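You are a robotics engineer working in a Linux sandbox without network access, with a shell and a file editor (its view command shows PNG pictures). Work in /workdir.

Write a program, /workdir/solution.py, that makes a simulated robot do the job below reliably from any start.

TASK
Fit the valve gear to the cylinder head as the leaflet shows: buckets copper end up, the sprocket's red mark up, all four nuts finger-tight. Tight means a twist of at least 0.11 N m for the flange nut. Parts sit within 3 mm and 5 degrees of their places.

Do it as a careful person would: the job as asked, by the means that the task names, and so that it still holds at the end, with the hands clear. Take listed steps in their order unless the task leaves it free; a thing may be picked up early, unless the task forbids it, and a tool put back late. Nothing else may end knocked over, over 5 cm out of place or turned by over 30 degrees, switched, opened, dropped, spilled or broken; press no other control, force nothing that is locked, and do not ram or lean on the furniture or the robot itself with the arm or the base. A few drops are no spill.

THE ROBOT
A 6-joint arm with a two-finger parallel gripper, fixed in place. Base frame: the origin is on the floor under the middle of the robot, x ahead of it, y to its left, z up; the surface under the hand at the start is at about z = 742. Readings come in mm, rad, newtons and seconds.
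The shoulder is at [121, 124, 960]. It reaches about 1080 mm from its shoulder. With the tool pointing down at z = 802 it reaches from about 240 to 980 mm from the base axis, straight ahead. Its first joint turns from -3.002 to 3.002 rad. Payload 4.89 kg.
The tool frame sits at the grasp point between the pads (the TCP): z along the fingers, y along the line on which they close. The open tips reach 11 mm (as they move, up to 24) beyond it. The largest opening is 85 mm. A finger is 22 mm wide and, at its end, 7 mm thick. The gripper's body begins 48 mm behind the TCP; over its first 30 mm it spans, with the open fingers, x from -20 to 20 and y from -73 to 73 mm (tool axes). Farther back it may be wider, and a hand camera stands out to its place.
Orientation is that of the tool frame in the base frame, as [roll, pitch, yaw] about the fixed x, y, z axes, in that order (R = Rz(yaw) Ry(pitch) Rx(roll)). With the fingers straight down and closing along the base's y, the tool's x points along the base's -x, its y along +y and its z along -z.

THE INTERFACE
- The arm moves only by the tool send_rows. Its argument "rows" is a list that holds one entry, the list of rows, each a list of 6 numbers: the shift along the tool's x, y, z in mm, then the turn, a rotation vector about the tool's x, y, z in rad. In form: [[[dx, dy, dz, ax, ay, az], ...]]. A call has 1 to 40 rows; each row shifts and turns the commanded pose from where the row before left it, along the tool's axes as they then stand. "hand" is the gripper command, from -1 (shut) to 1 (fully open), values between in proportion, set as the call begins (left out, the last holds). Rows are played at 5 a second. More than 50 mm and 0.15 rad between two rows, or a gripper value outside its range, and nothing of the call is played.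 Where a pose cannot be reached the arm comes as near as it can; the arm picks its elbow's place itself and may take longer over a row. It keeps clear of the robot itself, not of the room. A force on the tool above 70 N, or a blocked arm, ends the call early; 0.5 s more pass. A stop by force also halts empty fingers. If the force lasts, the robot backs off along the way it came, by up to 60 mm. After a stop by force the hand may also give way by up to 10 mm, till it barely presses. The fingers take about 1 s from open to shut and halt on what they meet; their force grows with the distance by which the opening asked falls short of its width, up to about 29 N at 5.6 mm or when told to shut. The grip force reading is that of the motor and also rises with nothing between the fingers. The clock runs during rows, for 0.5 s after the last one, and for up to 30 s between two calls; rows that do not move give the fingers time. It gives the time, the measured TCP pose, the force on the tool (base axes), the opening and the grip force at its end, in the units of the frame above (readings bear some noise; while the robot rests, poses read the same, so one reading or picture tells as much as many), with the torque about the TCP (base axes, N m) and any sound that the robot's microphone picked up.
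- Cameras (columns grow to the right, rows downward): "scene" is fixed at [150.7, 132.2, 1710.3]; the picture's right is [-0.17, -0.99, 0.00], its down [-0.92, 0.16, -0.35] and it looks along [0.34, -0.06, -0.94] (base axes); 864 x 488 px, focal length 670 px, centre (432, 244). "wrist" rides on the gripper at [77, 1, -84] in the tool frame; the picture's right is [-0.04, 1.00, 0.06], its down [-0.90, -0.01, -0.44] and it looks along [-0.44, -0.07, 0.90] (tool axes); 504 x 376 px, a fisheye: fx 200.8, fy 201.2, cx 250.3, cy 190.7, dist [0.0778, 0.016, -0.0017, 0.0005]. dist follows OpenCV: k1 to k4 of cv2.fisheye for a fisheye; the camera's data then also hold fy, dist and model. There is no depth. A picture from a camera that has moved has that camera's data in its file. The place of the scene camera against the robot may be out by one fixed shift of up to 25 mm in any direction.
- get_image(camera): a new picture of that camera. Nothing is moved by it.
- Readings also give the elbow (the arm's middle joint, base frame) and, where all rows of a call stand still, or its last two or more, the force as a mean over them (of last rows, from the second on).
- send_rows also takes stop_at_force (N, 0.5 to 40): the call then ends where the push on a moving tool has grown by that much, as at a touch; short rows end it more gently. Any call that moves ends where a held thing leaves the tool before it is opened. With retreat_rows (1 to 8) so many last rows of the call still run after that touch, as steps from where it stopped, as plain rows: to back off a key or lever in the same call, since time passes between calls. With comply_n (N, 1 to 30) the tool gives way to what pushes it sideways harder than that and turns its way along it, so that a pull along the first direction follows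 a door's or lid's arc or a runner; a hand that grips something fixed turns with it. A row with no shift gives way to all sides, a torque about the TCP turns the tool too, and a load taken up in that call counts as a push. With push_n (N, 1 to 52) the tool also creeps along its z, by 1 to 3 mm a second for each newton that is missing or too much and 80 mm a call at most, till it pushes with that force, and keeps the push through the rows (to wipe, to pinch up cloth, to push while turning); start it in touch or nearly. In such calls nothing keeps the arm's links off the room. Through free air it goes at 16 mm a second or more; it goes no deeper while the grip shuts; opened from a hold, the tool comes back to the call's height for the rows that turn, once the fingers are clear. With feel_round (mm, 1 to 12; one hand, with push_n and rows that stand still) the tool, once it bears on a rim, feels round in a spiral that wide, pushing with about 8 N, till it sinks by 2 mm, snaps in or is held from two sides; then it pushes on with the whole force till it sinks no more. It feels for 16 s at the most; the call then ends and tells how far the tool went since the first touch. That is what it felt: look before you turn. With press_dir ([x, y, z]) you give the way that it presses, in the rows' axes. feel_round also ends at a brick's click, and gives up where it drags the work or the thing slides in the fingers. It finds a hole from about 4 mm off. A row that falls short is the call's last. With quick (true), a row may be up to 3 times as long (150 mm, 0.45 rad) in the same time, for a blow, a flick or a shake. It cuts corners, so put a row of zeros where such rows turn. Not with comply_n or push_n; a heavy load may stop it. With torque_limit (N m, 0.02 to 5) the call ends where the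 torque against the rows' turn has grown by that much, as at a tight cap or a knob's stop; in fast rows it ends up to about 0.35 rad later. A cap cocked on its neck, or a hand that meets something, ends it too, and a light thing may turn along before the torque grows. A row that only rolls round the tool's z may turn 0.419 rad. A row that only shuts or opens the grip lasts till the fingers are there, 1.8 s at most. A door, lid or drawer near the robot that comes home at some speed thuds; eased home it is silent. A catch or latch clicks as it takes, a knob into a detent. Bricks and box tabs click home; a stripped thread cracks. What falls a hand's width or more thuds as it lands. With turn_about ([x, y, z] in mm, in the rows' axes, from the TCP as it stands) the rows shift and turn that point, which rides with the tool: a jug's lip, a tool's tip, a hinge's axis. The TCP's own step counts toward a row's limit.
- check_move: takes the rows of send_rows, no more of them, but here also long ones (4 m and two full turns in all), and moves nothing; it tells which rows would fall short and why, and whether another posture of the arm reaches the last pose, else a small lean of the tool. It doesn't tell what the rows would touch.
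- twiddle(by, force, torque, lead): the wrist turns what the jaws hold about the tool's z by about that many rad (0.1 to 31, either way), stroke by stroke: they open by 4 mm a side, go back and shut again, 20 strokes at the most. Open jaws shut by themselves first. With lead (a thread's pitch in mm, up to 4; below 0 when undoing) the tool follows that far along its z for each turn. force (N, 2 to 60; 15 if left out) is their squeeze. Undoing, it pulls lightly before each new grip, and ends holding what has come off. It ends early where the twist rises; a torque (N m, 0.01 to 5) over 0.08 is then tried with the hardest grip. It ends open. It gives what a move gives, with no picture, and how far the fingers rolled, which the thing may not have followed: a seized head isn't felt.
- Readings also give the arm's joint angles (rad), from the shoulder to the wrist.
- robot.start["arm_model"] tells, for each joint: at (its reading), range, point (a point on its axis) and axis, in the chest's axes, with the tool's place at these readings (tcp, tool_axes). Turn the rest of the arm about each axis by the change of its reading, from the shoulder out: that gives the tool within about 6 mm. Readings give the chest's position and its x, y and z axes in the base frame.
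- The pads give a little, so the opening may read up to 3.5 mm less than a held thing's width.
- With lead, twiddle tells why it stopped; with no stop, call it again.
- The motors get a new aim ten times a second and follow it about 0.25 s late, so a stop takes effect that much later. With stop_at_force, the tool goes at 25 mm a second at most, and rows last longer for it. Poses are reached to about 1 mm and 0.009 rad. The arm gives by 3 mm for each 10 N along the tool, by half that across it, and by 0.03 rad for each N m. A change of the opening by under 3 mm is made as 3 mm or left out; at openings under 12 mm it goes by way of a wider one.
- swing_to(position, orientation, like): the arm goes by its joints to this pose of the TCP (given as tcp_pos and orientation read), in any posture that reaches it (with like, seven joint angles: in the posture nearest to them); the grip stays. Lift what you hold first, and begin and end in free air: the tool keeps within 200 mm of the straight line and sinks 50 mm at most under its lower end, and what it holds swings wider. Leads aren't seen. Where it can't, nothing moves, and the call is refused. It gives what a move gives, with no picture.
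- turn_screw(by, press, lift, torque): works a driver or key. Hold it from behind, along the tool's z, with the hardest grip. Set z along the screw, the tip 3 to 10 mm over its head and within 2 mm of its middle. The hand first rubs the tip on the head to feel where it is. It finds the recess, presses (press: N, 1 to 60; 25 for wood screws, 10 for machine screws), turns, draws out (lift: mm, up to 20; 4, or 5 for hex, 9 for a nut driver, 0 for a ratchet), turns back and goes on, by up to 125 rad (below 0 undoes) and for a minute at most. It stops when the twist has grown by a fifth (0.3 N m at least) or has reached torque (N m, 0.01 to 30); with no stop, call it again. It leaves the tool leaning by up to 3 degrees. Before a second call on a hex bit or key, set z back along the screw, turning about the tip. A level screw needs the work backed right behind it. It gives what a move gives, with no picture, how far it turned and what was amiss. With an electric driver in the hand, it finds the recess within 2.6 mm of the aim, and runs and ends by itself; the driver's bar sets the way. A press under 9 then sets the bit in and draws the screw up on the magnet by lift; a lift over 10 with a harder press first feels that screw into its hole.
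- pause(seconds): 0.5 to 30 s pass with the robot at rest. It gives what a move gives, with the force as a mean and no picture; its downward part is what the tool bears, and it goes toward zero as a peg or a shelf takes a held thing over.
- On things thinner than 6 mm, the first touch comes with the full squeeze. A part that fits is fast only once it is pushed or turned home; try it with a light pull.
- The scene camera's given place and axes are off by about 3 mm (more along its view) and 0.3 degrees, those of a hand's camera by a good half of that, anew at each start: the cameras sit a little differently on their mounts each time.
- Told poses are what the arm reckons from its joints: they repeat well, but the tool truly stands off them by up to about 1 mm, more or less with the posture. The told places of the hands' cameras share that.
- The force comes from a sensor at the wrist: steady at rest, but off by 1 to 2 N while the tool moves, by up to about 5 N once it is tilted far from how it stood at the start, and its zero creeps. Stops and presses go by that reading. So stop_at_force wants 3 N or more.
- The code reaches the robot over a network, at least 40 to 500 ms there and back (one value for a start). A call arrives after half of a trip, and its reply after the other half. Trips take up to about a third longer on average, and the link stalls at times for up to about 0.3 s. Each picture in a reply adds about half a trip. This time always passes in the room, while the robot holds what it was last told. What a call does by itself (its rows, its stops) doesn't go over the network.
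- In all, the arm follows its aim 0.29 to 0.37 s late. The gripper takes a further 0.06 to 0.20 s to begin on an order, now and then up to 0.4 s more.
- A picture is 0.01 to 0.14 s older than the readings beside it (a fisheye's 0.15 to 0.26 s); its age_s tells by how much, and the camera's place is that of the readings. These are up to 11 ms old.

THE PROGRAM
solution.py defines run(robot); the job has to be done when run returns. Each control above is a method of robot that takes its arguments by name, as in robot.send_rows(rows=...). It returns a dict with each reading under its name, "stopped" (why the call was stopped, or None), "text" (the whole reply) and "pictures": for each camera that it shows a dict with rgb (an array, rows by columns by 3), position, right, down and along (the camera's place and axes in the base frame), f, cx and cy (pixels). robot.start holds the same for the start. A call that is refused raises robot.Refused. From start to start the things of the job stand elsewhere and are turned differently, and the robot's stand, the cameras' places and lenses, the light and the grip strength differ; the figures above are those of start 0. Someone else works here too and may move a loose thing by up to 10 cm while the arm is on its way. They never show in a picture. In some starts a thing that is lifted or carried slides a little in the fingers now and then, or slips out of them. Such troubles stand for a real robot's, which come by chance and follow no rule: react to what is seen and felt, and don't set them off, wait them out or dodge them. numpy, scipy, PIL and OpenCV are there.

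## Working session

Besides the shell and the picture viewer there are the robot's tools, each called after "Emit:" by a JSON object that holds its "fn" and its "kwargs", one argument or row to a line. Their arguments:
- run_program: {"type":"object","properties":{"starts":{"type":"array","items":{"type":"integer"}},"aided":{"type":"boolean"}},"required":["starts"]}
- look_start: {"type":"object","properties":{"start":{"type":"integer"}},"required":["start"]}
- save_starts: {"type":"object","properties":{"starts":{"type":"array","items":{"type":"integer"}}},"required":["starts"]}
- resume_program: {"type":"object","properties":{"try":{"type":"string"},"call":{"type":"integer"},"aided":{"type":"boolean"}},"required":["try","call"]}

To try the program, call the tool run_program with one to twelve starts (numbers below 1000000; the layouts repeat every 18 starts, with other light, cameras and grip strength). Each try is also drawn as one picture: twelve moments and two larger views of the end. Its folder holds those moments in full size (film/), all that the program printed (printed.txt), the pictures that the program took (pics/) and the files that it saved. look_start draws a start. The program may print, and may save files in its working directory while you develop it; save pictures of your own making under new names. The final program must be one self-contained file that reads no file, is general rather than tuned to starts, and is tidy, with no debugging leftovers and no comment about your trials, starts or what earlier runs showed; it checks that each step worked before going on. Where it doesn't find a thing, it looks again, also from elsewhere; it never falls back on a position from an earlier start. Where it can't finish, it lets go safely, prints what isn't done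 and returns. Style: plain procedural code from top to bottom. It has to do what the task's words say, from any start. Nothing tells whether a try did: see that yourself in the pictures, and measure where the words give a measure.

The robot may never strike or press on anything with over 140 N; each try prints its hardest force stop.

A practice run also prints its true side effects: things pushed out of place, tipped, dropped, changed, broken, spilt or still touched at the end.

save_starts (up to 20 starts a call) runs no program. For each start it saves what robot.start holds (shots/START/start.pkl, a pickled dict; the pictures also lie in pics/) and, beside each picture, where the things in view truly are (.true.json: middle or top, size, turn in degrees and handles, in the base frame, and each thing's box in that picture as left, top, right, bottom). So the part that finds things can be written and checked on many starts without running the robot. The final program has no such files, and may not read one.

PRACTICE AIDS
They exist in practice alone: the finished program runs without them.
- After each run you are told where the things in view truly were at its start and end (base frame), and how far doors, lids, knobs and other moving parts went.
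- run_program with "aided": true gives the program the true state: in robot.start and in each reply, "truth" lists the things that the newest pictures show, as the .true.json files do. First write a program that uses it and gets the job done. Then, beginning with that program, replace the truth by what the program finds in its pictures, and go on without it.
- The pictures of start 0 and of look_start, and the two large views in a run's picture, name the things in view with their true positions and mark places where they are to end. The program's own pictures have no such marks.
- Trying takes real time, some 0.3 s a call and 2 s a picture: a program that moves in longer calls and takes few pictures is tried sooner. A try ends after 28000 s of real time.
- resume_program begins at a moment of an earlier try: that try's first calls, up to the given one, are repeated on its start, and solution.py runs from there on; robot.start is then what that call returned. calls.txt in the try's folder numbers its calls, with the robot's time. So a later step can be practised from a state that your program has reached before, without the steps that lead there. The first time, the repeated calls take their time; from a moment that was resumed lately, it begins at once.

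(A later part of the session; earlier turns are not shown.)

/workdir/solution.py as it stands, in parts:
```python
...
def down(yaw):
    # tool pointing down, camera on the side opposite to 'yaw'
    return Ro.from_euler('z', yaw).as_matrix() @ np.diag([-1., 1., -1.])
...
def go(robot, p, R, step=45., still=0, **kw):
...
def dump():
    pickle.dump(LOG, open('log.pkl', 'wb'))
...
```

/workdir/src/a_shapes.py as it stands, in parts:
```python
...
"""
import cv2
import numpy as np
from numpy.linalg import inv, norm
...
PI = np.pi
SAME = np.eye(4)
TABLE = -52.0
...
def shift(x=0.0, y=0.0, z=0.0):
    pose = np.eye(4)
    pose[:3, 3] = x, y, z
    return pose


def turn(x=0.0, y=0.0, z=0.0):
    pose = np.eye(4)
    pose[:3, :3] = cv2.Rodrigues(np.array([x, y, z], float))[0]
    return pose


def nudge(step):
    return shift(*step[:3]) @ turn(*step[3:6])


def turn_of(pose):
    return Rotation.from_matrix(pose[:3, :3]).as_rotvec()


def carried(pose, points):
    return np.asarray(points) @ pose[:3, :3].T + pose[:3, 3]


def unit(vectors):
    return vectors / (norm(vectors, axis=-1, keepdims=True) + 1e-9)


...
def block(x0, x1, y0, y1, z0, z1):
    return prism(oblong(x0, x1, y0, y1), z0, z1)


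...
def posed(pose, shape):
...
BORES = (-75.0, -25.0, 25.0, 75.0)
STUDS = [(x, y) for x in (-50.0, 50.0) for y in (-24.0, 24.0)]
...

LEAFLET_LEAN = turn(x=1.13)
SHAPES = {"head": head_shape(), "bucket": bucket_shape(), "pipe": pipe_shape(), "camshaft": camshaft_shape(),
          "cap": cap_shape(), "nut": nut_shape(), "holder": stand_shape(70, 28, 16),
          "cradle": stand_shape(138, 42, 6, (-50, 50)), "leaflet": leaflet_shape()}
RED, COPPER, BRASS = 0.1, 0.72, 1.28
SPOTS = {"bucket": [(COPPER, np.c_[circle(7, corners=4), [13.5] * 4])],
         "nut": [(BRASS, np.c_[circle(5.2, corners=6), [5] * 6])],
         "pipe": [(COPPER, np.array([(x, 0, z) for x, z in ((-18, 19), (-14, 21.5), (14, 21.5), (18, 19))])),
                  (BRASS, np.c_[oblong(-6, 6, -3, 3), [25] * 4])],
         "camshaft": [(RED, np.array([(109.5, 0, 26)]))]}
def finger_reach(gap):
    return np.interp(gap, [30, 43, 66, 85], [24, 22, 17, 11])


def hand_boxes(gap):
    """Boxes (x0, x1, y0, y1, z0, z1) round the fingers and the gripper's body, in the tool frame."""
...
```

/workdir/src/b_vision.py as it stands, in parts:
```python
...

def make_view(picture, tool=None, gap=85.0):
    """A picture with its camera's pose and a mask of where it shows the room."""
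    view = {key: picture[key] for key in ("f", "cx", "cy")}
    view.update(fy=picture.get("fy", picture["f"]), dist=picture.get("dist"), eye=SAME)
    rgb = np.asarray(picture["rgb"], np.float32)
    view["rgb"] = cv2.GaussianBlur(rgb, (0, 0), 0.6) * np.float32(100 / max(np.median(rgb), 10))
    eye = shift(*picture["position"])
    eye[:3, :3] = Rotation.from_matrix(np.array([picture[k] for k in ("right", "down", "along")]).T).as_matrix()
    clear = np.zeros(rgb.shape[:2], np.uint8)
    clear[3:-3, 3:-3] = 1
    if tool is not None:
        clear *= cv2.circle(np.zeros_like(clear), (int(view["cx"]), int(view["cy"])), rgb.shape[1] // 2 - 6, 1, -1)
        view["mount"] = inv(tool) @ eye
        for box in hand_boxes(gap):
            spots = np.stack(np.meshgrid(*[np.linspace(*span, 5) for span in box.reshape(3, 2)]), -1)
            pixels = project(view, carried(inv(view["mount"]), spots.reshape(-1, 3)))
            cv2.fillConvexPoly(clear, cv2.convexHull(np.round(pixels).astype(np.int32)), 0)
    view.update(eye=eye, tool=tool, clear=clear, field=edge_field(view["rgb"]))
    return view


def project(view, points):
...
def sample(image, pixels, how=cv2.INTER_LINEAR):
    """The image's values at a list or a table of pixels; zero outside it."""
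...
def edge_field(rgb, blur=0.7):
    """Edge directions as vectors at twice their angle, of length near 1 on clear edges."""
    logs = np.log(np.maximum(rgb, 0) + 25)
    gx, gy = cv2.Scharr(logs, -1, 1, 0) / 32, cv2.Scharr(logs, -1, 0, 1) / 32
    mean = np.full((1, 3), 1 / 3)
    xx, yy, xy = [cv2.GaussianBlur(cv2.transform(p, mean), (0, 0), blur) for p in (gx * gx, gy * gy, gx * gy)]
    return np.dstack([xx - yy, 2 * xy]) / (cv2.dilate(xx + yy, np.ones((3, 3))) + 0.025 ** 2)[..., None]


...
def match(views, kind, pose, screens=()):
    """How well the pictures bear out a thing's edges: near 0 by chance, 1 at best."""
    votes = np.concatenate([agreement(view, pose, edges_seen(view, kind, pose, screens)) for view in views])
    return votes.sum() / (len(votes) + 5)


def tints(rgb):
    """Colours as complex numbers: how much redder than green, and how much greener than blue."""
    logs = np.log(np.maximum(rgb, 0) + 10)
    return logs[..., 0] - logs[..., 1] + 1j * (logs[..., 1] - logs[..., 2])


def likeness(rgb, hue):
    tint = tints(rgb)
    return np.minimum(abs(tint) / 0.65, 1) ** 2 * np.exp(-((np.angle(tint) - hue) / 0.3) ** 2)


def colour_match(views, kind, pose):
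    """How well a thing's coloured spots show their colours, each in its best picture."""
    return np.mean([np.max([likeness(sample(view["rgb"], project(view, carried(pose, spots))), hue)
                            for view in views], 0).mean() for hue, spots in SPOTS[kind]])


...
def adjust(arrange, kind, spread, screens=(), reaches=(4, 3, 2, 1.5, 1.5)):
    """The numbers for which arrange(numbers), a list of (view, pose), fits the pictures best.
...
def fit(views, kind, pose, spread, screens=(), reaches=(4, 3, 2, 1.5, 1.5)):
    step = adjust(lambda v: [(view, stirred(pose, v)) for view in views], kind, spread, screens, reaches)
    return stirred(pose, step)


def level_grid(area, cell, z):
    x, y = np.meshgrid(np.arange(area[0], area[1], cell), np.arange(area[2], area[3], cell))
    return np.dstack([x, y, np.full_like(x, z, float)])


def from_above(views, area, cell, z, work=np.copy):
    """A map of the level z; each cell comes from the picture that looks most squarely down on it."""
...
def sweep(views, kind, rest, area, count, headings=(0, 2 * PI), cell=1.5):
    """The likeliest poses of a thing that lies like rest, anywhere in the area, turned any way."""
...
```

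```bash
cd /workdir && python3 - <<'E'
s=open('src/a_shapes.py').read()
s=s.replace("turn(x=1.13)","turn(x=1.105)").replace("import cv2\n","from types import SimpleNamespace\n\nimport cv2\n")
open('src/a_shapes.py','w').write(s)
s=open('src/b_vision.py').read()
s=s.replace("(cv2.dilate(xx + yy, np.ones((3, 3))) + 0.025 ** 2)","(xx + yy + 0.03 ** 2)")
s=s.replace("def make_view(picture, tool=None, gap=85.0):","def make_view(picture, tool=None, gap=85.0, gains=1.0):").replace("np.float32(100 / max(np.median(rgb), 10))","np.float32(gains * 100 / max(np.median(rgb), 10))")
open('src/b_vision.py','w').write(s)
E
cat > src/c_arm.py <<'E'
# ---------------------------------------------------------------- the arm

DOWN = turn(z=PI / 2) @ turn(y=PI)  # fingers down and closing along x, camera toward the robot
TRAVEL = 105.0                      # height of the TCP that clears the studs
LANE = 45.0                         # up to this y the hand may turn without meeting a leaflet
STILL = [0.0] * 6


class Trouble(Exception):
    """A step did not work."""


def note(job, reply):
    tool = shift(*reply["tcp_pos"])
    tool[:3, :3] = Rotation.from_euler("xyz", reply["orientation"]).as_matrix()
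    job.tool, job.gap = inv(job.bench) @ tool, reply["finger_gap"]


def outward(job, pose):
    return (pose[:3, 3] - carried(inv(job.bench), job.pivot)) * [1, 1, 0]


def easy_heading(job, pose):
    """The hand's heading at which the last joint stands in the middle of its range."""
    x, y, _ = outward(job, pose)
    return np.arctan2(-x, y) - np.arcsin(min(133 / np.hypot(x, y), 1))


def posture(job, pose):
    """A tool pose as position, lean and heading, the heading within the last joint's range."""
    lean = unit(np.cross([0, 0, -1], pose[:3, 2])) * np.arccos(np.clip(-pose[2, 2], -1, 1))
    level = turn(*-lean) @ pose @ inv(DOWN)
    easy = easy_heading(job, pose)
    return np.r_[pose[:3, 3], lean[:2], easy + (np.arctan2(level[1, 0], level[0, 0]) - easy + PI) % (2 * PI) - PI]


def rows_through(job, poses, stride, spin=0.14):
    rows, here = [], job.tool
    for pose in poses:
        start, end = posture(job, here), posture(job, pose)
        way = end - start
        count = int(max(norm(way[:3]) / stride, (norm(way[3:5]) + abs(way[5])) / spin)) + 1
        for x, y, z, lean_x, lean_y, heading in np.linspace(start, end, count + 1)[1:]:
            there = shift(x, y, z) @ turn(lean_x, lean_y) @ turn(z=heading) @ DOWN
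            step, here = inv(here) @ there, there
            rows.append(np.r_[step[:3, 3], turn_of(step)].tolist())
    return rows


def move(job, poses, stride=45.0, **options):
    """Goes through the poses. Returns whether a touch, if one was asked for, ended the move."""
    rows = rows_through(job, poses, stride) + [STILL] * (2 if stride > 10 else 0)
    for first in range(0, len(rows), 40):
        reply = job.robot.send_rows(rows=[rows[first:first + 40]], **options)
        note(job, reply)
        if reply["stopped"] and "stop_at_force" in options:
            return True
        if reply["stopped"]:
            raise Trouble(f"the move was stopped: {reply['stopped']}")
    if norm(job.tool[:3, 3] - poses[-1][:3, 3]) > 15:
        raise Trouble("the arm fell short")
    return False


def can_reach(job, poses):
    return "would fall short" not in job.robot.check_move(rows=[rows_through(job, poses, 300, 0.8)])


def settle(job, pose, within=0.3):
    """The joints stop a little short of their aim: makes up for what the readings show."""
    for _ in range(5):
        if norm(job.tool[:2, 3] - pose[:2, 3]) < within and abs(job.tool[2, 3] - pose[2, 3]) < 1.5:
            return
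        if move(job, [pose], 5, stop_at_force=10):
            raise Trouble("the hand met something")


def set_gap(job, gap):
    note(job, job.robot.send_rows(rows=[[STILL]], hand=float(gap / 42.5 - 1)))


def raised(pose, height=TRAVEL):
    """The pose lifted to the height, and further where the hand leans."""
    return shift(z=max(height + 60 * (1 + pose[2, 2]) - pose[2, 3], 0)) @ pose


def in_lane(pose):
    return shift(y=min(LANE - pose[1, 3], 0)) @ pose


def route(job, pose, height=TRAVEL):
    """Straight up, then across to above the pose, turning only in the lane."""
    start, end = raised(job.tool, height), raised(pose, height)
    if norm(start[:2, 3] - end[:2, 3]) < 25 and norm(turn_of(inv(start) @ end)) < 0.3:
        return [start, end]
    return [start] + [in_lane(stop) for stop in (start, end) if stop[1, 3] > LANE] + [end]


def clearance(points, tool, gap):
    """The least distance from the points to the hand, its camera and the wrist."""
    boxes = np.vstack([hand_boxes(gap), (30, 104, -28, 28, -135, -76), (-55, 55, -55, 55, -310, -150)])
    local = carried(inv(tool), points)
    local = local[(abs(local - [25, 0, -140]) < [100, 95, 190]).all(1), None]
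    beyond = np.maximum(boxes[:, 0::2] - local, local - boxes[:, 1::2])
    return (norm(np.maximum(beyond, 0), axis=2) + np.minimum(beyond.max(2), 0)).min(initial=20)


def lowest_tip(tool, gap):
    corners = [(x, y, box[5]) for box in hand_boxes(gap) for x in box[:2] for y in box[2:4]]
    return carried(tool, corners)[:, 2].min()


def look(job):
    picture = job.robot.get_image(camera="wrist")["pictures"]["wrist"]
    view = make_view(picture, job.bench @ job.tool, job.gap, job.gains)
    return dict(view, eye=inv(job.bench) @ view["eye"] @ job.camera_fix, tool=job.tool)


def viewpoint(x, y, z, heading=0.0, tilt=0.0):
    """The tool pose that puts the hand's camera at about this place."""
    return shift(x, y, z) @ turn(z=heading) @ DOWN @ turn(y=tilt) @ shift(-80, 0, 83)


def look_from(job, pose):
    move(job, [raised(job.tool), pose] if job.tool[2, 3] < TRAVEL - 3 else [pose])
    return look(job)


E
cat > src/d_find.py <<'E'
# ---------------------------------------------------------------- finding things

AREA = (-400, 460, -260, 260)
SURVEY = [(290, -150), (290, 0), (40, 20), (-210, 10), (-210, -150), (40, -160)]

# The ways in which a thing can lie on a level face, the right way up first,
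# each with the angle through which it has to turn before it looks the same again.
RESTS = {
    "holder": [(SAME, PI)],
    "cradle": [(SAME, PI)],
    "camshaft": [(shift(z=34), 2 * PI), (shift(z=18) @ turn(y=-0.08), 2 * PI)],
    "pipe": [(shift(z=33), PI), (shift(z=5.3) @ turn(x=1.53), 2 * PI)],
    "cap": [(shift(z=9), PI), (shift(z=8) @ turn(y=PI / 2), 2 * PI), (shift(z=9) @ turn(y=PI), PI)],
    "bucket": [(shift(z=13.5), 0), (shift(z=13) @ turn(y=PI / 2), 2 * PI), (shift(z=13.5) @ turn(y=PI), 0)],
    "nut": [(shift(z=7), 0), (shift(z=7.4) @ turn(y=1.73), 2 * PI), (shift(z=7) @ turn(y=PI), 0)],
}
LEAST_MATCH = {"head": 0.42, "leaflet": 0.35, "holder": 0.35, "cradle": 0.2, "camshaft": 0.25,
               "pipe": 0.28, "cap": 0.4, "bucket": 0.4, "nut": 0.35}


def screens(job, but=None):
    return [solid for thing in job.things if thing is not but for solid in posed(thing.pose, SHAPES[thing.kind])["solids"]]


def outline_points(kind, pose):
    return carried(pose, SHAPES[kind]["edges"][:, 0])


def obstacles(job, but=None):
    points = np.vstack(job.clutter + [outline_points(thing.kind, thing.pose) for thing in job.things if thing is not but])
    return points[np.unique(np.round(points / 4), axis=0, return_index=True)[1]]


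def nearest_views(views, pose, count):
    return sorted(views, key=lambda view: norm(view["eye"][:3, 3] - pose[:3, 3]))[:count]


def head_in(view, area):
    poses = [fit([view], "head", pose, [5, 5, 15, 0, 0, 0.05], reaches=(6, 5, 4, 3, 2))
             for pose in sweep([view], "head", SAME, area, 5, cell=2.5)]
    best = max(poses, key=lambda pose: match([view], "head", pose), default=None)
    return best if poses and match([view], "head", best) > LEAST_MATCH["head"] else None


def rebase(job, frame):
    job.bench, job.tool = job.bench @ frame, inv(frame) @ job.tool


def find_head(job):
    """Looks for the head where the scene camera shows it, then all over the bench."""
    scene = make_view(job.robot.start["pictures"]["scene"])
    guess = head_in(dict(scene, eye=inv(job.bench) @ scene["eye"]), (-800, 800, 50, 850))
    places = [turn(z=bearing) @ shift(y=540) for bearing in (0, -0.45, -0.9, -1.35, 0.45, 0.9, 1.35)]
    for place in places if guess is None else [guess] + places:
        move(job, [raised(job.tool, 310), place @ viewpoint(0, -110, 393)])
        head = head_in(look(job), np.repeat(place[:2, 3], 2) + [-260, 260, -260, 260])
        if head is not None:
            return rebase(job, head)
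    raise Trouble("the cylinder head is not to be seen")


def calibrate(job):
    """Measures the head's pose, the camera's seat on the hand and the colour of the light."""
    move(job, [viewpoint(0, -80, 393)])
    views = [look_from(job, viewpoint(*spot)) for spot in (
        (0, -60, 290), (0, -10, 190), (-20, 0, 190, -1.57), (-90, 0, 170, -1.57, -0.3),
        (20, 0, 190, 1.57), (90, 0, 170, 1.57, -0.3), (0, -140, 200))]

    def arrange(values):
        return [(dict(view, eye=view["eye"] @ nudge(values[6:])), nudge(values)) for view in views]

    values = adjust(arrange, "head", [5, 5, 10, 0.002, 0.002, 0.05, 4, 4, 4, 0.01, 0.01, 0.01],
                    reaches=(7, 6, 5, 4, 3, 3, 2, 1.5, 1.5, 1.5))
    if min(match([view], "head", pose) for view, pose in arrange(values)) < LEAST_MATCH["head"]:
        raise Trouble("the pictures of the head do not agree")
    view, head = arrange(values)[0]
    grey = sample(view["rgb"], project(view, carried(head, level_grid((-8, 8, -30, 30), 4, 0)))).mean((0, 1))
    job.gains, job.camera_fix = grey.mean() / grey, nudge(values[6:])
    rebase(job, head)
    job.things = [SimpleNamespace(kind="head", pose=SAME, loose=False)]


def roll_by_mark(views, pose):
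    """The camshaft's pose, rolled so that its red mark lies where the pictures show red."""
    poses = [pose @ turn(x=roll) for roll in np.arange(-PI, PI, 0.06)]
    bar = np.array([(x, 0, z) for x in (105.5, 113.5) for z in (14, 20, 26)])
    red = [sum(likeness(sample(view["rgb"], project(view, carried(rolled, bar))), RED).sum() for view in views)
           for rolled in poses]
    return poses[np.argmax(np.roll(red, 1) + red + np.roll(red, -1))]


def looseness(kind, pose):
    """How far a thing's pose may differ from the way that it would rest."""
    if kind == "camshaft":
        return [3, 3, 3, 0.1, 0.1, 0.05]
    return [3, 3, 0.7, 0.01, 0.01, 0 if kind in ("bucket", "nut") and abs(pose[2, 2]) > 0.9 else 0.1]


def merit(views, kind, pose, solids):
    """How sure it is that the thing lies there; zero where its edges or its colours are missing."""
    edges = match(views, kind, pose, solids)
    colour = colour_match(views, kind, pose) if kind in SPOTS else 1.0
    if edges < LEAST_MATCH[kind] or colour < (0.25 if kind != "bucket" else 0):
        return 0.0
    return edges + 0.3 * colour


def overlaps(job, kind, pose):
    """Whether a thing at this pose would reach well into one that is already known."""
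    points = outline_points(kind, pose)[::5]
    core = (points + points.mean(0)) / 2
    inside = [(core @ planes[:, :3].T < planes[:, 3] + 1).all(1) for planes in screens(job)]
    return np.any(inside, 0).mean() > 0.25


def find(job, views, kind, area, count, rests, level=TABLE):
    """Adds up to count things of a kind, as the pictures show them in the area, to what is known."""
    solids, tries = screens(job), []
    for rest, span in rests:
        cell = 2.0 if kind in ("camshaft", "cradle", "holder") else 1.5
        for pose in sweep(views, kind, shift(z=level) @ rest, area, 4 * count + 2, (0, span), cell):
            if not overlaps(job, kind, pose):
                near = nearest_views(views, pose, 3)
                pose = roll_by_mark(near, pose) if kind == "camshaft" else pose
                pose = fit(near, kind, pose, looseness(kind, pose), solids)
                tries.append((merit(near, kind, pose, solids), pose))
    found = []
    for score, pose in sorted(tries, key=lambda pair: -pair[0]):
        if score > 0 and len(found) < count and not overlaps(job, kind, pose):
            found.append(SimpleNamespace(kind=kind, pose=pose, score=score, loose=kind in SEATS))
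            job.things.append(found[-1])
    return found


def chart_surroundings(job, views):
    """Notes what the hand has to keep clear of: fixtures, leaflets and the neighbours' things."""
    for kind in ("holder", "cradle"):
        find(job, views, kind, AREA, 1, RESTS[kind])
    job.clutter = [block(-97, 97, -55, -41, -40, -6)["edges"][:, 0]]
    for area in ((-800, -380, 60, 280), (-250, 250, 60, 280), (330, 800, 40, 280)):
        for pose in sweep(views, "leaflet", shift(z=TABLE), area, 1, (-0.6, 0.6), 3):
            near = nearest_views(views, pose, 3)
            pose = fit(near, "leaflet", pose, [5, 5, 0, 0, 0, 0.05])
            if match(near, "leaflet", pose) > LEAST_MATCH["leaflet"]:
                job.clutter.append(carried(pose @ LEAFLET_LEAN, level_grid((-210, 211, 0, 301), 15, 0)).reshape(-1, 3))
    area = (-560, 620, -250, 160)
    gaudy = (abs(tints(from_above(views, area, 4, TABLE + 25))) > 0.65).astype(np.uint8)
    gaudy = cv2.morphologyEx(gaudy, cv2.MORPH_OPEN, np.ones((11, 11)))
    job.clutter.append(level_grid(area, 4, TABLE + 32)[cv2.morphologyEx(gaudy, cv2.MORPH_GRADIENT, np.ones((2, 2))) > 0])


def missing(job, kind):
    return len(SEATS[kind]) - sum(thing.kind == kind for thing in job.things)


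def survey(job):
    """Looks over the whole bench and finds the parts that are not fitted yet."""
    views = [look_from(job, viewpoint(x, y, 230)) for x, y in SURVEY]
    job.things = [thing for thing in job.things if not thing.loose]
    if not job.clutter:
        chart_surroundings(job, views)
    for fallen in (False, True):
        for kind in ("camshaft", "pipe", "cap", "bucket", "nut"):
            # The nuts beyond this job's end of the bench belong to the gearbox.
            area = (-290, *AREA[1:]) if kind == "nut" else AREA
            rests = RESTS[kind] if fallen or kind == "camshaft" else RESTS[kind][:1]
            if missing(job, kind):
                find(job, views, kind, area, missing(job, kind), rests)


E
cat > src/e_work.py <<'E'
# ---------------------------------------------------------------- handling parts

# The parts' places, in the leaflet's order.
SEATS = {
    "bucket": [shift(x, 0, -5) for x in BORES],
    "pipe": [shift(0, 44.3, 15)],
    "camshaft": [shift(0, 0, 22)],
    "cap": [shift(x, 0, 31) for x in (-50, 50)],
    "nut": [shift(x, y, 47) for x, y in STUDS],
}
# How high above its seat a part first meets the head, and how high it is let go.
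ENTRY = {"bucket": (18.5, 5), "pipe": (14, 0), "camshaft": (12, 0), "cap": (29, 6), "nut": (11, 7)}
# The point gripped, the jaws' angle from the part's x, the width there and how far the tips pass the point.
GRIPS = {"bucket": ((0, 0, 0), PI / 2, 26, -1.5), "pipe": ((0, 0, 22), PI / 2, 12, 7),
         "camshaft": ((5, 0, 0), PI / 2, 15, 6), "cap": ((0, 0, 0), 0, 16, 1), "nut": ((0, 0, 0), PI / 2, 14.5, 2.5)}
TURNING_GRIPS = {"bucket": ((0, 0, 0), PI / 2, 26, 6), "pipe": ((0, 0, 10), 0, 46, 6), "camshaft": GRIPS["camshaft"],
                 "cap": ((0, 0, 0), PI / 2, 66, 6), "nut": ((0, 0, 0), PI / 2, 15, 6)}
SPARE = 11.0  # how much wider than the part the jaws open


def is_upright(pose):
    return pose[2, 2] > 0.9


def awkwardness(job, points, tool, gap):
    """A cost for a tool pose: little room round the hand, a far turn of the wrist, a lean."""
    off_heading = abs(posture(job, tool)[5] - easy_heading(job, tool))
    if off_heading > 2.7 or tool[2, 2] > -0.55:
        return np.inf
    above = raised(tool)
    stops = [tool, (tool + above) / 2, above, (above + in_lane(above)) / 2, in_lane(above)]
    room = min(clearance(points, stop, gap) for stop in stops)
    return 30 * np.exp(-room / 4) + off_heading ** 2 + 30 * (1 + tool[2, 2])


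def plan(job, thing, seat):
    """Chooses how to take the thing so that the hand has room both there and at the goal."""
    kind, points = thing.kind, obstacles(job, thing)
    at, angle, width, depth = GRIPS[kind]
    leans = [turn(y=side) for side in ((0, -0.15, 0.15, -0.3, 0.3) if kind == "camshaft" else (0,))]
    goals = [seat @ turn(z=a) for a in np.arange(0, 2 * PI, {"camshaft": 2 * PI, "nut": PI / 2}.get(kind, PI))]
    poses = [thing.pose]
    if kind in ("bucket", "nut") and abs(thing.pose[2, 2]) > 0.9:
        poses = [thing.pose @ turn(z=a) for a in np.arange(0, PI, PI / 18)]
    gap, options = width + SPARE, []
    for lean in leans:
        for flip in (0, PI):
            grip = shift(*at) @ turn(z=angle + flip) @ lean @ DOWN @ shift(z=depth - finger_reach(width))
            taking = [awkwardness(job, points, pose @ grip, gap) for pose in poses]
            giving = [awkwardness(job, points, shift(z=ENTRY[kind][1]) @ goal @ grip, gap) for goal in goals]
            options.append(SimpleNamespace(cost=min(taking) + min(giving), grip=grip, width=width,
                                           pose=poses[np.argmin(taking)], goal=goals[np.argmin(giving)]))
    for option in sorted(options, key=lambda option: option.cost):
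        tool = option.pose @ option.grip
        if option.cost < np.inf and can_reach(job, route(job, tool) + [tool]):
            return option
    raise Trouble(f"there is no way to take the {kind}")


def pick(job, thing, way):
    """Takes the thing, watching it on the way down. Returns its pose in the tool frame."""
    kind, pose, solids = thing.kind, way.pose, screens(job, thing)
    move(job, route(job, pose @ way.grip), hand=(way.width + SPARE) / 42.5 - 1)
    views = []
    for height in (None, 30):
        if height:
            move(job, [shift(z=height) @ pose @ way.grip], 25)
        views.append(look(job))
        pose = fit(views, kind, pose, looseness(kind, pose), solids)
        if match(views[-1:], kind, pose, solids) < LEAST_MATCH[kind]:
            raise Trouble(f"the {kind} is not where it was")
    thing.pose = pose
    settle(job, shift(z=20) @ pose @ way.grip, 0.5)
    if move(job, [pose @ way.grip], 3, stop_at_force=6):
        raise Trouble(f"the fingers met something beside the {kind}")
    set_gap(job, 0)
    if abs(job.gap - way.width + 0.4) > 2:
        raise Trouble(f"the jaws did not close on the {kind}")
    held = inv(way.grip)
    held[[0, 2], 3] = (inv(job.tool) @ pose)[[0, 2], 3]
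    return held_as_seen(look(job), kind, held)


def held_as_seen(view, kind, held):
    view = dict(view, eye=inv(view["tool"]) @ view["eye"])
    return fit([view], kind, held, [1, 0.3, 0.3, 0.003, 0.01, 0 if kind in ("bucket", "nut") else 0.01])


def put(job, thing, way, held):
    kind = thing.kind
    entry, release = ENTRY[kind]
    tool = way.goal @ inv(held)
    move(job, route(job, tool, 135 if kind == "pipe" else TRAVEL) + [shift(z=entry + 12) @ tool])
    view = look(job)
    held = held_as_seen(view, kind, held)
    thing.pose = job.tool @ held
    head = fit([view], "head", SAME, [1, 1, 0, 0, 0, 0], screens(job, job.things[0]), (2, 1.5, 1.5))
    tool = head @ way.goal @ inv(held)
    settle(job, shift(z=entry + 2) @ tool)
    touched = move(job, [shift(z=release - 4 * (kind == "nut")) @ tool], 2, stop_at_force=6)
    short = job.tool[2, 3] - tool[2, 3] - release
    print("put", kind, "head", head[:2, 3].round(2), "touched", touched, "short", round(short, 1), "off", (job.tool - tool)[:2, 3].round(2))
    if kind == "nut":
        tighten(job)
    else:
        set_gap(job, way.width + 8)
    move(job, [shift(z=12) @ job.tool], 5)
    move(job, [raised(job.tool)])
    thing.pose = way.goal


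def tighten(job):
    for _ in range(6):
        reply = job.robot.twiddle(by=25, force=15, torque=0.17, lead=1.25)
        note(job, reply)
        print("twiddle", reply.get("fingers rolled"), reply["stopped"], job.tool[:3, 3].round(1))
        if "rose to the torque" in reply["text"]:
            return
    raise Trouble("the nut does not get tight")


def fit_part(job, kind, seat):
    for _ in range(3):
        try:
            loose = [thing for thing in job.things if thing.kind == kind and thing.loose and is_upright(thing.pose)]
            if not loose:
                raise Trouble(f"no {kind} is to be seen")
            thing = max(loose, key=lambda thing: thing.score)
            way = plan(job, thing, seat)
            put(job, thing, way, pick(job, thing, way))
            view = look(job)
            pose = fit([view], kind, thing.pose, looseness(kind, seat), screens(job, thing))
            print("seated", kind, (pose - seat)[:3, 3].round(1), turn_of(pose @ inv(thing.pose)).round(3), round(match([view], kind, pose, screens(job, thing)), 2))
            thing.loose = False
            return
        except Trouble as trouble:
            print(trouble)
            set_gap(job, min(job.gap + 10, 85))
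            survey(job)
    print(f"a {kind} could not be fitted")


def run(robot):
    start = robot.start
    job = SimpleNamespace(robot=robot, bench=shift(z=742 - TABLE) @ turn(z=-PI / 2), camera_fix=SAME, gains=1.0,
                          pivot=np.add(start["chest position"], start["arm_model"]["point"][0]), things=[], clutter=[])
    note(job, start)
    find_head(job)
    calibrate(job)
    survey(job)
    for kind, seats in SEATS.items():
        for seat in seats:
            fit_part(job, kind, seat)
E
cat > dev/wrap.py <<'E'


# ======== development wrapper
import pickle as _pk, time as _time, traceback as _tb
np.set_printoptions(precision=2, suppress=True, linewidth=200)
_L = []; _D = {'t': 0, 'n': 0}; _print = print
def print(*a, **k): _print(f"[{_D['n']} {_D['t']:.0f}s]", *a, **k)
class _Proxy:
    def __init__(s, r): s._r = r; s.start = r.start; s.Refused = r.Refused
    def __getattr__(s, n):
        def f(**kw):
            r = getattr(s._r, n)(**kw); _D['n'] += 1; _D['t'] = r.get('t', _D['t']); j = _D.get('job')
            e = dict(call=n, n=_D['n'], kw=kw, reply={k: v for k, v in r.items() if k != 'pictures'})
            if r.get('pictures') and j:
                e['pics'] = {c: dict(p, rgb=cv2.imencode('.png', p['rgb'])[1]) for c, p in r['pictures'].items()}
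                e['job'] = dict({k: v for k, v in vars(j).items() if k not in ('robot', 'things')}, things=[dict(vars(t)) for t in j.things])
            if r.get('stopped') and n != 'twiddle': print('   stop:', r['stopped'][:60], 'F', r.get('ft_force'), 'gap', r.get('finger_gap'))
            _L.append(e); return r
        return f
def _spy(name, show):
    g = globals().get(name)
    if g is None: return
    def f(*a, **k):
        if a and isinstance(a[0], SimpleNamespace) and hasattr(a[0], 'robot'): _D['job'] = a[0]
        r = g(*a, **k); m = show(r, *a)
        if m: print('  ', name, m)
        return r
    globals()[name] = f
def _ps(p): return f"{p[:3, 3].round(1)} {Rotation.from_matrix(p[:3, :3]).as_euler('xyz', degrees=True).round(1)}"
_spy('note', lambda *a: None)
_spy('calibrate', lambda r, j: f"{_ps(j.bench)} fix {_ps(j.camera_fix)} gains {j.gains}")
_spy('find', lambda r, j, v, k, *a: f"{k} " + ' | '.join(f"{_ps(t.pose)} {t.score:.2f}" for t in r))
_spy('plan', lambda r, j, t, *a: f"{t.kind} cost {r.cost:.1f} take {posture(j, r.pose @ r.grip)} give {posture(j, r.goal @ r.grip)} room {clearance(obstacles(j, t), r.pose @ r.grip, r.width + SPARE):.1f}")
_spy('held_as_seen', lambda r, v, k, h, *a: f"{k} at {r[:3, 3]} d {(r - h)[:3, 3]} turn {np.degrees(turn_of(r @ inv(h))).round(1)} m {match([v], k, v['tool'] @ r):.2f} gap {_D['job'].gap}")
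_run = run
def run(robot):
    import warnings; warnings.simplefilter('ignore')
    try: _run(_Proxy(robot))
    except Exception: print('CRASH', _tb.format_exc())
    print('END cpu', round(_time.process_time()))
    _pk.dump(_L, open('log.pkl', 'wb'))
E
cat > dev/build.sh <<'E'
cd /workdir; cat src/*.py > solution.py; [ "$1" = final ] || cat dev/wrap.py $1 >> solution.py; python3 -m py_compile solution.py; rm -rf __pycache__; wc -l solution.py
E
sh dev/build.sh
```

```text
956 solution.py
```

Emit:
{"fn": "run_program", "kwargs": {
  "starts": [1,3,13,16],
  "aided": true
}}

```text
start 1: the program ran to its end; ended at 1008 s after 279 calls; force stops 0; side effects: none; picture: runs/010_start1/film.png
truly, at the start (base frame, mm): tappet bucket middle [573.0, -349.0, 754.0], turned -143.0 degrees; tappet bucket middle [335.0, -184.0, 754.0], turned 130.0 degrees; tappet bucket middle [655.0, -289.0, 754.0], turned 137.0 degrees; tappet bucket middle [593.0, -218.0, 754.0], turned -132.0 degrees; camshaft middle [341.0, -291.0, 774.0], turned -136.0 degrees; bearing cap middle [209.0, -469.0, 749.0], turned 27.0 degrees; bearing cap middle [307.0, -656.0, 749.0], turned -43.0 degrees; oil pipe middle [485.0, -165.0, 773.0], turned -136.0 degrees; flange nut middle [340.0, -374.0, 747.0], turned 170.0 degrees; flange nut middle [304.0, -558.0, 747.0], turned -131.0 degrees; flange nut middle [181.0, -394.0, 747.0], turned -137.0 degrees; flange nut middle [473.0, -503.0, 747.0], turned -151.0 degrees; large red gear middle [610.0, -22.0, 747.0], turned -174.0 degrees; large yellow gear middle [622.0, -135.0, 747.0], turned 173.0 degrees; chain sprocket middle [743.0, -94.0, 748.0], turned -77.0 degrees; large blue gear middle [759.0, 35.0, 747.0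], turned 164.0 degrees
truly, at the end (base frame, mm): tappet bucket middle [385.0, -464.0, 788.0], turned 48.0 degrees; tappet bucket middle [421.0, -429.0, 788.0], turned 55.0 degrees; tappet bucket middle [457.0, -394.0, 788.0], turned 32.0 degrees; camshaft middle [431.0, -420.0, 814.0], turned -136.0 degrees; bearing cap middle [403.0, -447.0, 823.0], turned 45.0 degrees; bearing cap middle [475.0, -377.0, 823.0], turned 44.0 degrees; oil pipe middle [470.0, -443.0, 807.0], turned 44.0 degrees; flange nut middle [458.0, -360.0, 839.0], turned 151.0 degrees; flange nut middle [491.0, -394.0, 839.0], turned -91.0 degrees; flange nut middle [420.0, -464.0, 839.0], turned -88.0 degrees; flange nut middle [386.0, -429.0, 839.0], turned 15.0 degrees; valve gear leaflet middle [646.0, -552.0, 873.0], turned -132.0 degrees; scrap tray middle [172.0, -622.0, 755.0], turned -130.0 degrees; large yellow gear middle [622.0, -135.0, 747.0], turned 173.0 degrees
or [-49.9 -24.4  71.1]
[206 453s] seated nut [-0.1  0.   0. ] [-0.  0.  0.] 0.54
[207 453s]    plan nut cost 3.6 take [198.24  11.63 -23.63  -0.    -0.    -0.7 ] give [-50.   24.   68.5   0.   -0.   -0. ] room 16.7
[216 465s]    held_as_seen nut at [-0.34 -0.11 21.9 ] d [-0.43 -0.11 -0.03] turn [-0.  0.  0.] m 0.69 gap 14.4
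[218 468s]    held_as_seen nut at [-0.32 -0.2  21.89] d [ 0.02 -0.09 -0.01] turn [-0.  0.  0.] m 0.62 gap 13.1
[224 475s]    stop: stopped in row 5: the force on the tool changed by as much a F [0.0, 0.0, -0.4] gap 13.1
[224 475s] put nut head [-0.11 -0.05] touched True short 0.7 off [ 0.29 -0.08]
[225 538s] twiddle 18.5 None [-50.2  24.   74.2]
[226 600s] twiddle 15.708 None [-49.9  23.8  71.6]
[227 634s] twiddle 3.526 the twist at the wrist rose to the torque asked for [-50.   24.7  70.8]
[230 636s] seated nut [-0.  -0.2  0. ] [-0.  0.  0.] 0.66
[231 636s]    plan nut cost 14.7 take [ 39.28  88.85 -23.29  -0.    -0.    -2.97] give [ 50.  -24.   68.5   0.   -0.   -0. ] room 7.7
[242 653s]    held_as_seen nut at [-0.2  -0.08 20.74] d [-0.23 -0.08 -0.01] turn [-0.  0.  0.] m 0.51 gap 14.8
[244 660s]    held_as_seen nut at [ 0.3  -0.19 20.77] d [ 0.5  -0.11  0.03] turn [-0.  0. -0.] m 0.57 gap 14.8
[250 667s]    stop: stopped in row 5: the force on the tool changed by as much a F [0.7, -0.3, -0.1] gap 14.8
[250 667s] put nut head [ 0.16 -0.29] touched True short 0.5 off [-0.02  0.47]
[251 730s] twiddle 18.675 None [ 50.1 -24.2  72.6]
[252 792s] twiddle 15.708 None [ 50.  -24.2  69.8]
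[253 825s] twiddle 3.543 the twist at the wrist rose to the torque asked for [ 50.  -23.8  69.3]
[256 828s] seated nut [-0.3 -0.3  0.1] [-0.  0.  0.] 0.62
[257 828s]    plan nut cost 3.4 take [ 172.34 -192.17  -24.16   -0.     -0.     -0.87] give [50.  24.  68.5  0.  -0.  -0. ] room 20.0
[265 838s]    held_as_seen nut at [ 0.21 -0.03 21.73] d [-0.11 -0.03  0.  ] turn [-0.  0.  0.] m 0.66 gap 13.1
[267 842s]    held_as_seen nut at [ 0.67 -0.06 21.76] d [ 0.46 -0.03  0.03] turn [-0.  0. -0.] m 0.61 gap 13.1
[273 849s]    stop: stopped in row 5: the force on the tool changed by as much a F [0.5, -0.8, -0.1] gap 13.1
[273 849s] put nut head [ 0.21 -0.25] touched True short 0.6 off [-0.05  0.27]
[274 912s] twiddle 18.675 None [50.3 23.8 72.9]
[275 972s] twiddle 15.708 None [50.3 24.  69.1]
[276 1005s] twiddle 3.176 the twist at the wrist rose to the torque asked for [50.1 23.4 68.8]
[279 1008s] seated nut [ 0.1 -0.3  0.1] [-0.  0.  0.] 0.64
[279 1008s] END cpu 16

start 3: the program ran to its end; ended at 1080 s after 350 calls; force stops 0; side effects: none; picture: runs/010_start3/film.png
truly, at the start (base frame, mm): tappet bucket middle [466.0, -115.0, 745.0], turned -116.0 degrees; tappet bucket middle [351.0, -239.0, 745.0], turned -73.0 degrees; tappet bucket middle [568.0, -366.0, 745.0], turned 44.0 degrees; tappet bucket middle [520.0, -319.0, 745.0], turned 145.0 degrees; camshaft middle [192.0, -294.0, 754.0], turned -154.0 degrees; bearing cap middle [236.0, -490.0, 741.0], turned -119.0 degrees; bearing cap middle [167.0, -596.0, 741.0], turned -3.0 degrees; oil pipe middle [414.0, -165.0, 765.0], turned -138.0 degrees; flange nut middle [257.0, -388.0, 739.0], turned 82.0 degrees; flange nut middle [395.0, -496.0, 739.0], turned 151.0 degrees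; flange nut middle [85.0, -488.0, 739.0], turned -157.0 degrees; flange nut middle [270.0, -603.0, 739.0], turned -172.0 degrees; valve gear leaflet middle [495.0, -618.0, 865.0], turned -143.0 degrees
truly, at the end (base frame, mm): tappet bucket middle [304.0, -461.0, 779.0], turned 81.0 degrees; tappet bucket middle [415.0, -360.0, 779.0], turned 142.0 degrees; tappet bucket middle [341.0, -427.0, 779.0], turned -34.0 degrees; tappet bucket middle [378.0, -393.0, 779.0], turned 53.0 degrees; camshaft middle [352.0, -417.0, 806.0], turned -138.0 degrees; bearing cap middle [236.0, -490.0, 741.0], turned -119.0 degrees; bearing cap middle [397.0, -376.0, 815.0], turned 42.0 degrees; oil pipe middle [390.0, -442.0, 799.0], turned 43.0 degrees; flange nut middle [381.0, -359.0, 831.0], turned 81.0 degrees; flange nut middle [339.0, -462.0, 831.0], turned -19.0 degrees; flange nut middle [413.0, -394.0, 831.0], turned -64.0 degrees; flange nut middle [307.0, -426.0, 831.0], turned 41.0 degrees; valve gear leaflet middle [495.0, -618.0, 865.0], turned -143.0 degrees; scrap tray middle [66.0, -704.0, 747.0], turned -128.0 degrees; large yellow gear middle [615.0, -164.0, 739.0], turned -113.0 degrees; pillar nut middle [673.0, -204.0, 739.0], turned -96.0 degrees
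 the torque asked for [-50.6 -24.4  71.7]
[282 533s] seated nut [0.1 0.2 0.1] [-0.  0.  0.] 0.65
[283 533s]    plan nut cost 4.8 take [189.01 -69.91 -23.05  -0.     0.    -1.75] give [-50.   24.   68.5   0.   -0.    0. ] room 15.0
[295 549s]    held_as_seen nut at [ 0.74  0.03 21.59] d [ 0.12  0.03 -0.02] turn [-0.   0.1  0. ] m 0.61 gap 14.8
[297 554s]    held_as_seen nut at [ 0.18 -0.11 21.55] d [-0.56 -0.13 -0.03] turn [0. 0. 0.] m 0.60 gap 14.8
[301 558s]    stop: stopped in row 4: the force on the tool changed by as much a F [-0.3, -0.4, 0.8] gap 14.8
[301 558s] put nut head [ 0.12 -0.1 ] touched True short 0.7 off [0.09 0.48]
[302 622s] twiddle 18.675 None [-50.3  25.3  73.5]
[303 682s] twiddle 15.708 None [-50.2  24.2  71.2]
[304 715s] twiddle 3.176 the twist at the wrist rose to the torque asked for [-50.2  24.5  71. ]
[307 717s] seated nut [0.1 0.3 0. ] [-0. -0.  0.] 0.71
[308 717s]    plan nut cost 3.6 take [196.86  81.83 -22.99   0.    -0.    -0.35] give [ 50.  -24.   68.5   0.   -0.    0. ] room 20.0
[316 728s]    held_as_seen nut at [-0.52 -0.   21.69] d [-0.17 -0.   -0.  ] turn [0. 0. 0.] m 0.69 gap 13.3
[318 731s]    held_as_seen nut at [-0.31 -0.08 21.7 ] d [ 0.21 -0.08  0.01] turn [-0. -0.  0.] m 0.66 gap 13.3
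[324 738s]    stop: stopped in row 4: the force on the tool changed by as much a F [-0.2, 0.2, -0.2] gap 13.3
[324 738s] put nut head [ 0.33 -0.52] touched True short 3.7 off [ 0.04 -0.06]
[325 800s] twiddle 18.85 None [ 49.6 -24.   76.2]
[326 861s] twiddle 15.708 None [ 49.8 -24.   72.3]
[327 896s] twiddle 5.585 the twist at the wrist rose to the torque asked for [ 49.7 -24.1  71.3]
[330 899s] seated nut [-0.1  0.3  0.1] [-0.  0.  0.] 0.62
[331 899s]    plan nut cost 15.1 take [ 33.12  86.79 -23.89  -0.    -0.    -2.97] give [50.  24.  68.5  0.  -0.  -0. ] room 7.1
[339 910s]    held_as_seen nut at [-0.29 -0.1  21.7 ] d [-0.3  -0.1  -0.01] turn [0. 0. 0.] m 0.53 gap 14.8
[341 916s]    held_as_seen nut at [-0.32 -0.1  21.68] d [-0.04 -0.01 -0.01] turn [-0.   0.1 -0. ] m 0.64 gap 14.8
[344 920s]    stop: stopped in row 5: the force on the tool changed by as much a F [0.0, 0.1, 0.3] gap 13.3
[344 920s] put nut head [ 0.03 -0.37] touched True short 0.7 off [0.1  0.29]
[345 983s] twiddle 18.85 None [49.7 24.3 73. ]
[346 1044s] twiddle 15.708 None [49.9 24.1 69.7]
[347 1077s] twiddle 3.159 the twist at the wrist rose to the torque asked for [50.1 24.4 69.6]
[350 1079s] seated nut [-0.1 -0.1  0. ] [-0.  0.  0.] 0.69
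[350 1079s] END cpu 20

start 13: the program ran to its end; ended at 1005 s after 282 calls; force stops 0; side effects: none; picture: runs/010_start13/film.png
truly, at the start (base frame, mm): tappet bucket middle [574.0, -297.0, 752.0], turned -60.0 degrees; tappet bucket middle [483.0, -174.0, 752.0], turned 161.0 degrees; tappet bucket middle [554.0, -350.0, 752.0], turned 67.0 degrees; tappet bucket middle [437.0, -201.0, 752.0], turned -153.0 degrees; camshaft middle [314.0, -246.0, 773.0], turned -134.0 degrees; bearing cap middle [262.0, -434.0, 748.0], turned -76.0 degrees; bearing cap middle [347.0, -300.0, 748.0], turned 138.0 degrees; oil pipe middle [453.0, -114.0, 772.0], turned -134.0 degrees; flange nut middle [185.0, -432.0, 746.0], turned -86.0 degrees; flange nut middle [250.0, -394.0, 746.0], turned 150.0 degrees; flange nut middle [202.0, -390.0, 746.0], turned 154.0 degrees; flange nut middle [295.0, -605.0, 746.0], turned -59.0 degrees; large yellow gear middle [559.0, -40.0, 746.0], turned -153.0 degrees; chain sprocket middle [690.0, -45.0, 746.0], turned -134.0 degrees; pillar nut middle [711.0, -147.0, 746.0], turned -130.0 degrees; large red gear middle [563.0, 64.0, 746.0], turned -143.0 degrees
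truly, at the end (base frame, mm): tappet bucket middle [434.0, -344.0, 786.0], turned -127.0 degrees; tappet bucket middle [399.0, -381.0, 786.0], turned 71.0 degrees; tappet bucket middle [365.0, -417.0, 786.0], turned -25.0 degrees; tappet bucket middle [468.0, -308.0, 786.0], turned 102.0 degrees; camshaft middle [409.0, -370.0, 813.0], turned -134.0 degrees; bearing cap middle [382.0, -399.0, 822.0], turned -133.0 degrees; bearing cap middle [451.0, -326.0, 822.0], turned -134.0 degrees; oil pipe middle [449.0, -393.0, 806.0], turned 46.0 degrees; flange nut middle [468.0, -343.0, 838.0], turned -49.0 degrees; flange nut middle [434.0, -310.0, 838.0], turned 144.0 degrees; flange nut middle [364.0, -382.0, 838.0], turned -156.0 degrees; flange nut middle [399.0, -415.0, 838.0], turned -27.0 degrees; valve gear leaflet middle [562.0, -592.0, 872.0], turned -125.0 degrees; scrap tray middle [178.0, -654.0, 754.0], turned -177.0 degrees; filter cover middle [36.0, -621.0, 774.0], turned -139.0 degrees; large yellow gear middle [559.0, -40.0, 746.0], turned -153.0 degrees
or [-50.3 -23.3  71.3]
[214 452s] seated nut [-0.   0.1  0.1] [-0.  0.  0.] 0.57
[215 452s]    plan nut cost 3.3 take [ 209.21 -119.83  -23.38    0.      0.     -0.87] give [-50.   24.   68.5   0.   -0.    0. ] room 20.0
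[223 462s]    held_as_seen nut at [ 0.97 -0.   22.33] d [ 0.27 -0.    0.  ] turn [-0.  -0.1  0. ] m 0.58 gap 14.8
[225 466s]    held_as_seen nut at [ 0.72 -0.07 22.29] d [-0.25 -0.07 -0.03] turn [-0.  0. -0.] m 0.61 gap 14.8
[228 470s]    stop: stopped in row 5: the force on the tool changed by as much a F [-0.5, 0.7, -0.4] gap 14.8
[228 470s] put nut head [-0.11 -0.18] touched True short 0.7 off [0.19 0.07]
[229 534s] twiddle 18.5 None [-50.2  24.2  73.6]
[230 597s] twiddle 15.708 None [-49.5  23.8  71.1]
[231 632s] twiddle 3.944 the twist at the wrist rose to the torque asked for [-49.7  24.1  70.6]
[234 634s] seated nut [-0.3  0.2  0. ] [-0. -0.  0.] 0.58
[235 634s]    plan nut cost 3.5 take [ 167.65 -136.3   -23.36   -0.      0.     -0.87] give [ 50.  -24.   68.5   0.   -0.   -0. ] room 20.0
[247 649s]    held_as_seen nut at [-0.74  0.11 20.98] d [-0.55  0.11 -0.04] turn [0. 0. 0.] m 0.49 gap 14.8
[249 653s]    held_as_seen nut at [-0.49  0.   21.  ] d [ 0.25 -0.1   0.02] turn [-0.  0.  0.] m 0.64 gap 14.8
[255 660s]    stop: stopped in row 5: the force on the tool changed by as much a F [-0.7, 0.5, 0.2] gap 14.4
[255 660s] put nut head [ 0.4  -0.44] touched True short 0.8 off [-0.42  0.05]
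[256 726s] twiddle 18.85 None [ 49.9 -24.1  73.3]
[257 788s] twiddle 15.708 None [ 49.9 -24.3  69.9]
[258 822s] twiddle 3.159 the twist at the wrist rose to the torque asked for [ 50.1 -24.1  69.7]
[261 824s] seated nut [ 0.3 -0.   0.1] [-0.  0.  0.] 0.63
[262 824s]    plan nut cost 3.4 take [259.82  79.38 -23.48   0.    -0.    -0.7 ] give [50.  24.  68.5  0.  -0.  -0. ] room 20.0
[272 836s]    held_as_seen nut at [ 0.82 -0.05 21.92] d [ 0.14 -0.05  0.01] turn [-0.  0.  0.] m 0.66 gap 13.2
[274 839s]    held_as_seen nut at [ 0.15 -0.13 21.86] d [-0.66 -0.07 -0.06] turn [-0.  0.  0.] m 0.64 gap 12.8
[276 842s]    stop: stopped in row 5: the force on the tool changed by as much a F [-0.7, 0.2, 0.2] gap 12.8
[276 842s] put nut head [ 0.41 -0.21] touched True short -0.9 off [-0.2  0.7]
[277 907s] twiddle 18.675 None [49.7 24.  71.8]
[278 968s] twiddle 15.708 None [49.9 23.8 68.7]
[279 1002s] twiddle 3.508 the twist at the wrist rose to the torque asked for [49.9 24.7 68. ]
[282 1004s] seated nut [-0.  -0.1  0.1] [-0.  0.  0.] 0.6
[282 1004s] END cpu 16

start 16: the program ran to its end; ended at 1086 s after 375 calls; force stops 0; side effects: none; picture: runs/010_start16/film.png
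truly, at the start (base frame, mm): tappet bucket middle [614.0, -199.0, 747.0], turned -65.0 degrees; tappet bucket middle [435.0, -152.0, 747.0], turned 46.0 degrees; tappet bucket middle [567.0, -56.0, 747.0], turned -53.0 degrees; tappet bucket middle [557.0, -225.0, 747.0], turned -171.0 degrees; camshaft middle [262.0, -222.0, 753.0], turned 35.0 degrees; bearing cap middle [301.0, -484.0, 743.0], turned 49.0 degrees; bearing cap middle [415.0, -643.0, 743.0], turned -170.0 degrees; oil pipe middle [473.0, -93.0, 767.0], turned -131.0 degrees; flange nut middle [441.0, -238.0, 741.0], turned -74.0 degrees; flange nut middle [526.0, -379.0, 741.0], turned 119.0 degrees; flange nut middle [337.0, -436.0, 741.0], turned -66.0 degrees; flange nut middle [234.0, -451.0, 741.0], turned -159.0 degrees; large yellow gear middle [627.0, -91.0, 741.0], turned -79.0 degrees; large red gear middle [562.0, 43.0, 741.0], turned -130.0 degrees; pillar nut middle [731.0, -103.0, 741.0], turned -74.0 degrees; chain sprocket middle [709.0, -2.0, 741.0], turned -179.0 degrees
truly, at the end (base frame, mm): tappet bucket middle [497.0, -285.0, 781.0], turned -165.0 degrees; tappet bucket middle [464.0, -323.0, 781.0], turned -72.0 degrees; tappet bucket middle [397.0, -398.0, 781.0], turned -149.0 degrees; tappet bucket middle [430.0, -360.0, 781.0], turned 157.0 degrees; camshaft middle [439.0, -351.0, 808.0], turned -131.0 degrees; bearing cap middle [479.0, -304.0, 817.0], turned 49.0 degrees; bearing cap middle [414.0, -380.0, 817.0], turned -132.0 degrees; oil pipe middle [480.0, -371.0, 801.0], turned 49.0 degrees; flange nut middle [396.0, -364.0, 833.0], turned -72.0 degrees; flange nut middle [498.0, -320.0, 833.0], turned -145.0 degrees; flange nut middle [462.0, -288.0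, 833.0], turned -103.0 degrees; valve gear leaflet middle [638.0, -482.0, 867.0], turned -130.0 degrees; scrap tray middle [200.0, -558.0, 749.0], turned -128.0 degrees; large yellow gear middle [627.0, -91.0, 741.0], turned -79.0 degrees; filter cover middle [39.0, -560.0, 769.0], turned -147.0 degrees
 stopped in row 5: the force on the tool changed by as much a F [0.5, 0.1, 0.0] gap 14.8
[280 437s] put nut head [-0.03 -0.09] touched True short 0.3 off [0.22 0.44]
[281 499s] twiddle 18.5 None [-49.8 -24.5  71.8]
[282 558s] twiddle 15.708 None [-49.7 -24.1  68.4]
[283 591s] twiddle 3.578 the twist at the wrist rose to the torque asked for [-49.7 -24.   68.4]
[286 594s] seated nut [0.3 0.3 0.1] [-0.  0.  0.] 0.6
[287 594s]    plan nut cost 19.2 take [143.18 -19.6  -22.56  -0.    -0.     1.4 ] give [-50.   24.   68.5   0.   -0.    0. ] room 3.5
[298 611s]    held_as_seen nut at [-0.04  0.02 21.45] d [-0.02  0.02 -0.02] turn [-0. -0.  0.] m 0.45 gap 14.4
[300 615s]    held_as_seen nut at [-0.52  0.04 21.42] d [-0.48  0.03 -0.03] turn [-0.  0. -0.] m 0.53 gap 14.4
[306 623s]    stop: stopped in row 4: the force on the tool changed by as much a F [0.3, 0.3, 0.6] gap 13.2
[306 623s] put nut head [0.08 0.12] touched True short 1.5 off [0.39 0.1 ]
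[307 685s] twiddle 18.5 None [-49.5  24.5  73.3]
[308 745s] twiddle 15.708 None [-49.5  23.6  71. ]
[309 777s] twiddle 3.56 the twist at the wrist rose to the torque asked for [-49.5  23.1  70.5]
[312 780s] seated nut [0.2 0.3 0.1] [-0.  0.  0.] 0.63
[313 780s]    plan nut cost 34.7 take [-73.86 -72.8  -23.1    0.     0.    -0.  ] give [ 50.  -24.   68.5   0.   -0.   -0. ] room -0.2
[321 791s]    held_as_seen nut at [-1.15  0.02 22.57] d [-0.4   0.02 -0.03] turn [-0.  0.  0.] m 0.67 gap 12.8
[323 794s]    held_as_seen nut at [-1.31 -0.02 22.54] d [-0.16 -0.04 -0.03] turn [-0.  0. -0.] m 0.62 gap 12.8
[329 802s]    stop: stopped in row 5: the force on the tool changed by as much a F [0.2, 0.1, 1.0] gap 12.8
[329 802s] put nut head [ 0.53 -0.18] touched True short 2.2 off [-0.49  0.43]
[330 864s] twiddle 18.675 None [ 49.9 -23.6  80.3]
[331 924s] twiddle 15.708 None [ 49.7 -24.3  77.9]
[332 984s] twiddle 15.708 None [ 50.1 -24.4  74.5]
[333 1027s] twiddle 6.318 the twist at the wrist rose to the torque asked for [ 49.8 -24.2  73.1]
[336 1030s] seated nut [-0.2  0.4  0.2] [0. 0. 0.] 0.56
[336 1030s] no nut is to be seen
[349 1048s]    find nut 
[349 1048s]    find nut [-23.2  85.2 -44.9] [-180.   -0.  180.] 0.74
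[349 1048s] no nut is to be seen
[362 1066s]    find nut 
[362 1066s]    find nut [-23.6  85.3 -45. ] [-180.   -0.  180.] 0.78
[362 1066s] no nut is to be seen
[375 1085s]    find nut 
[375 1085s]    find nut [-23.   84.9 -44.9] [-180.   -0.  180.] 0.74
[375 1085s] a nut could not be fitted
[375 1085s] END cpu 43
```

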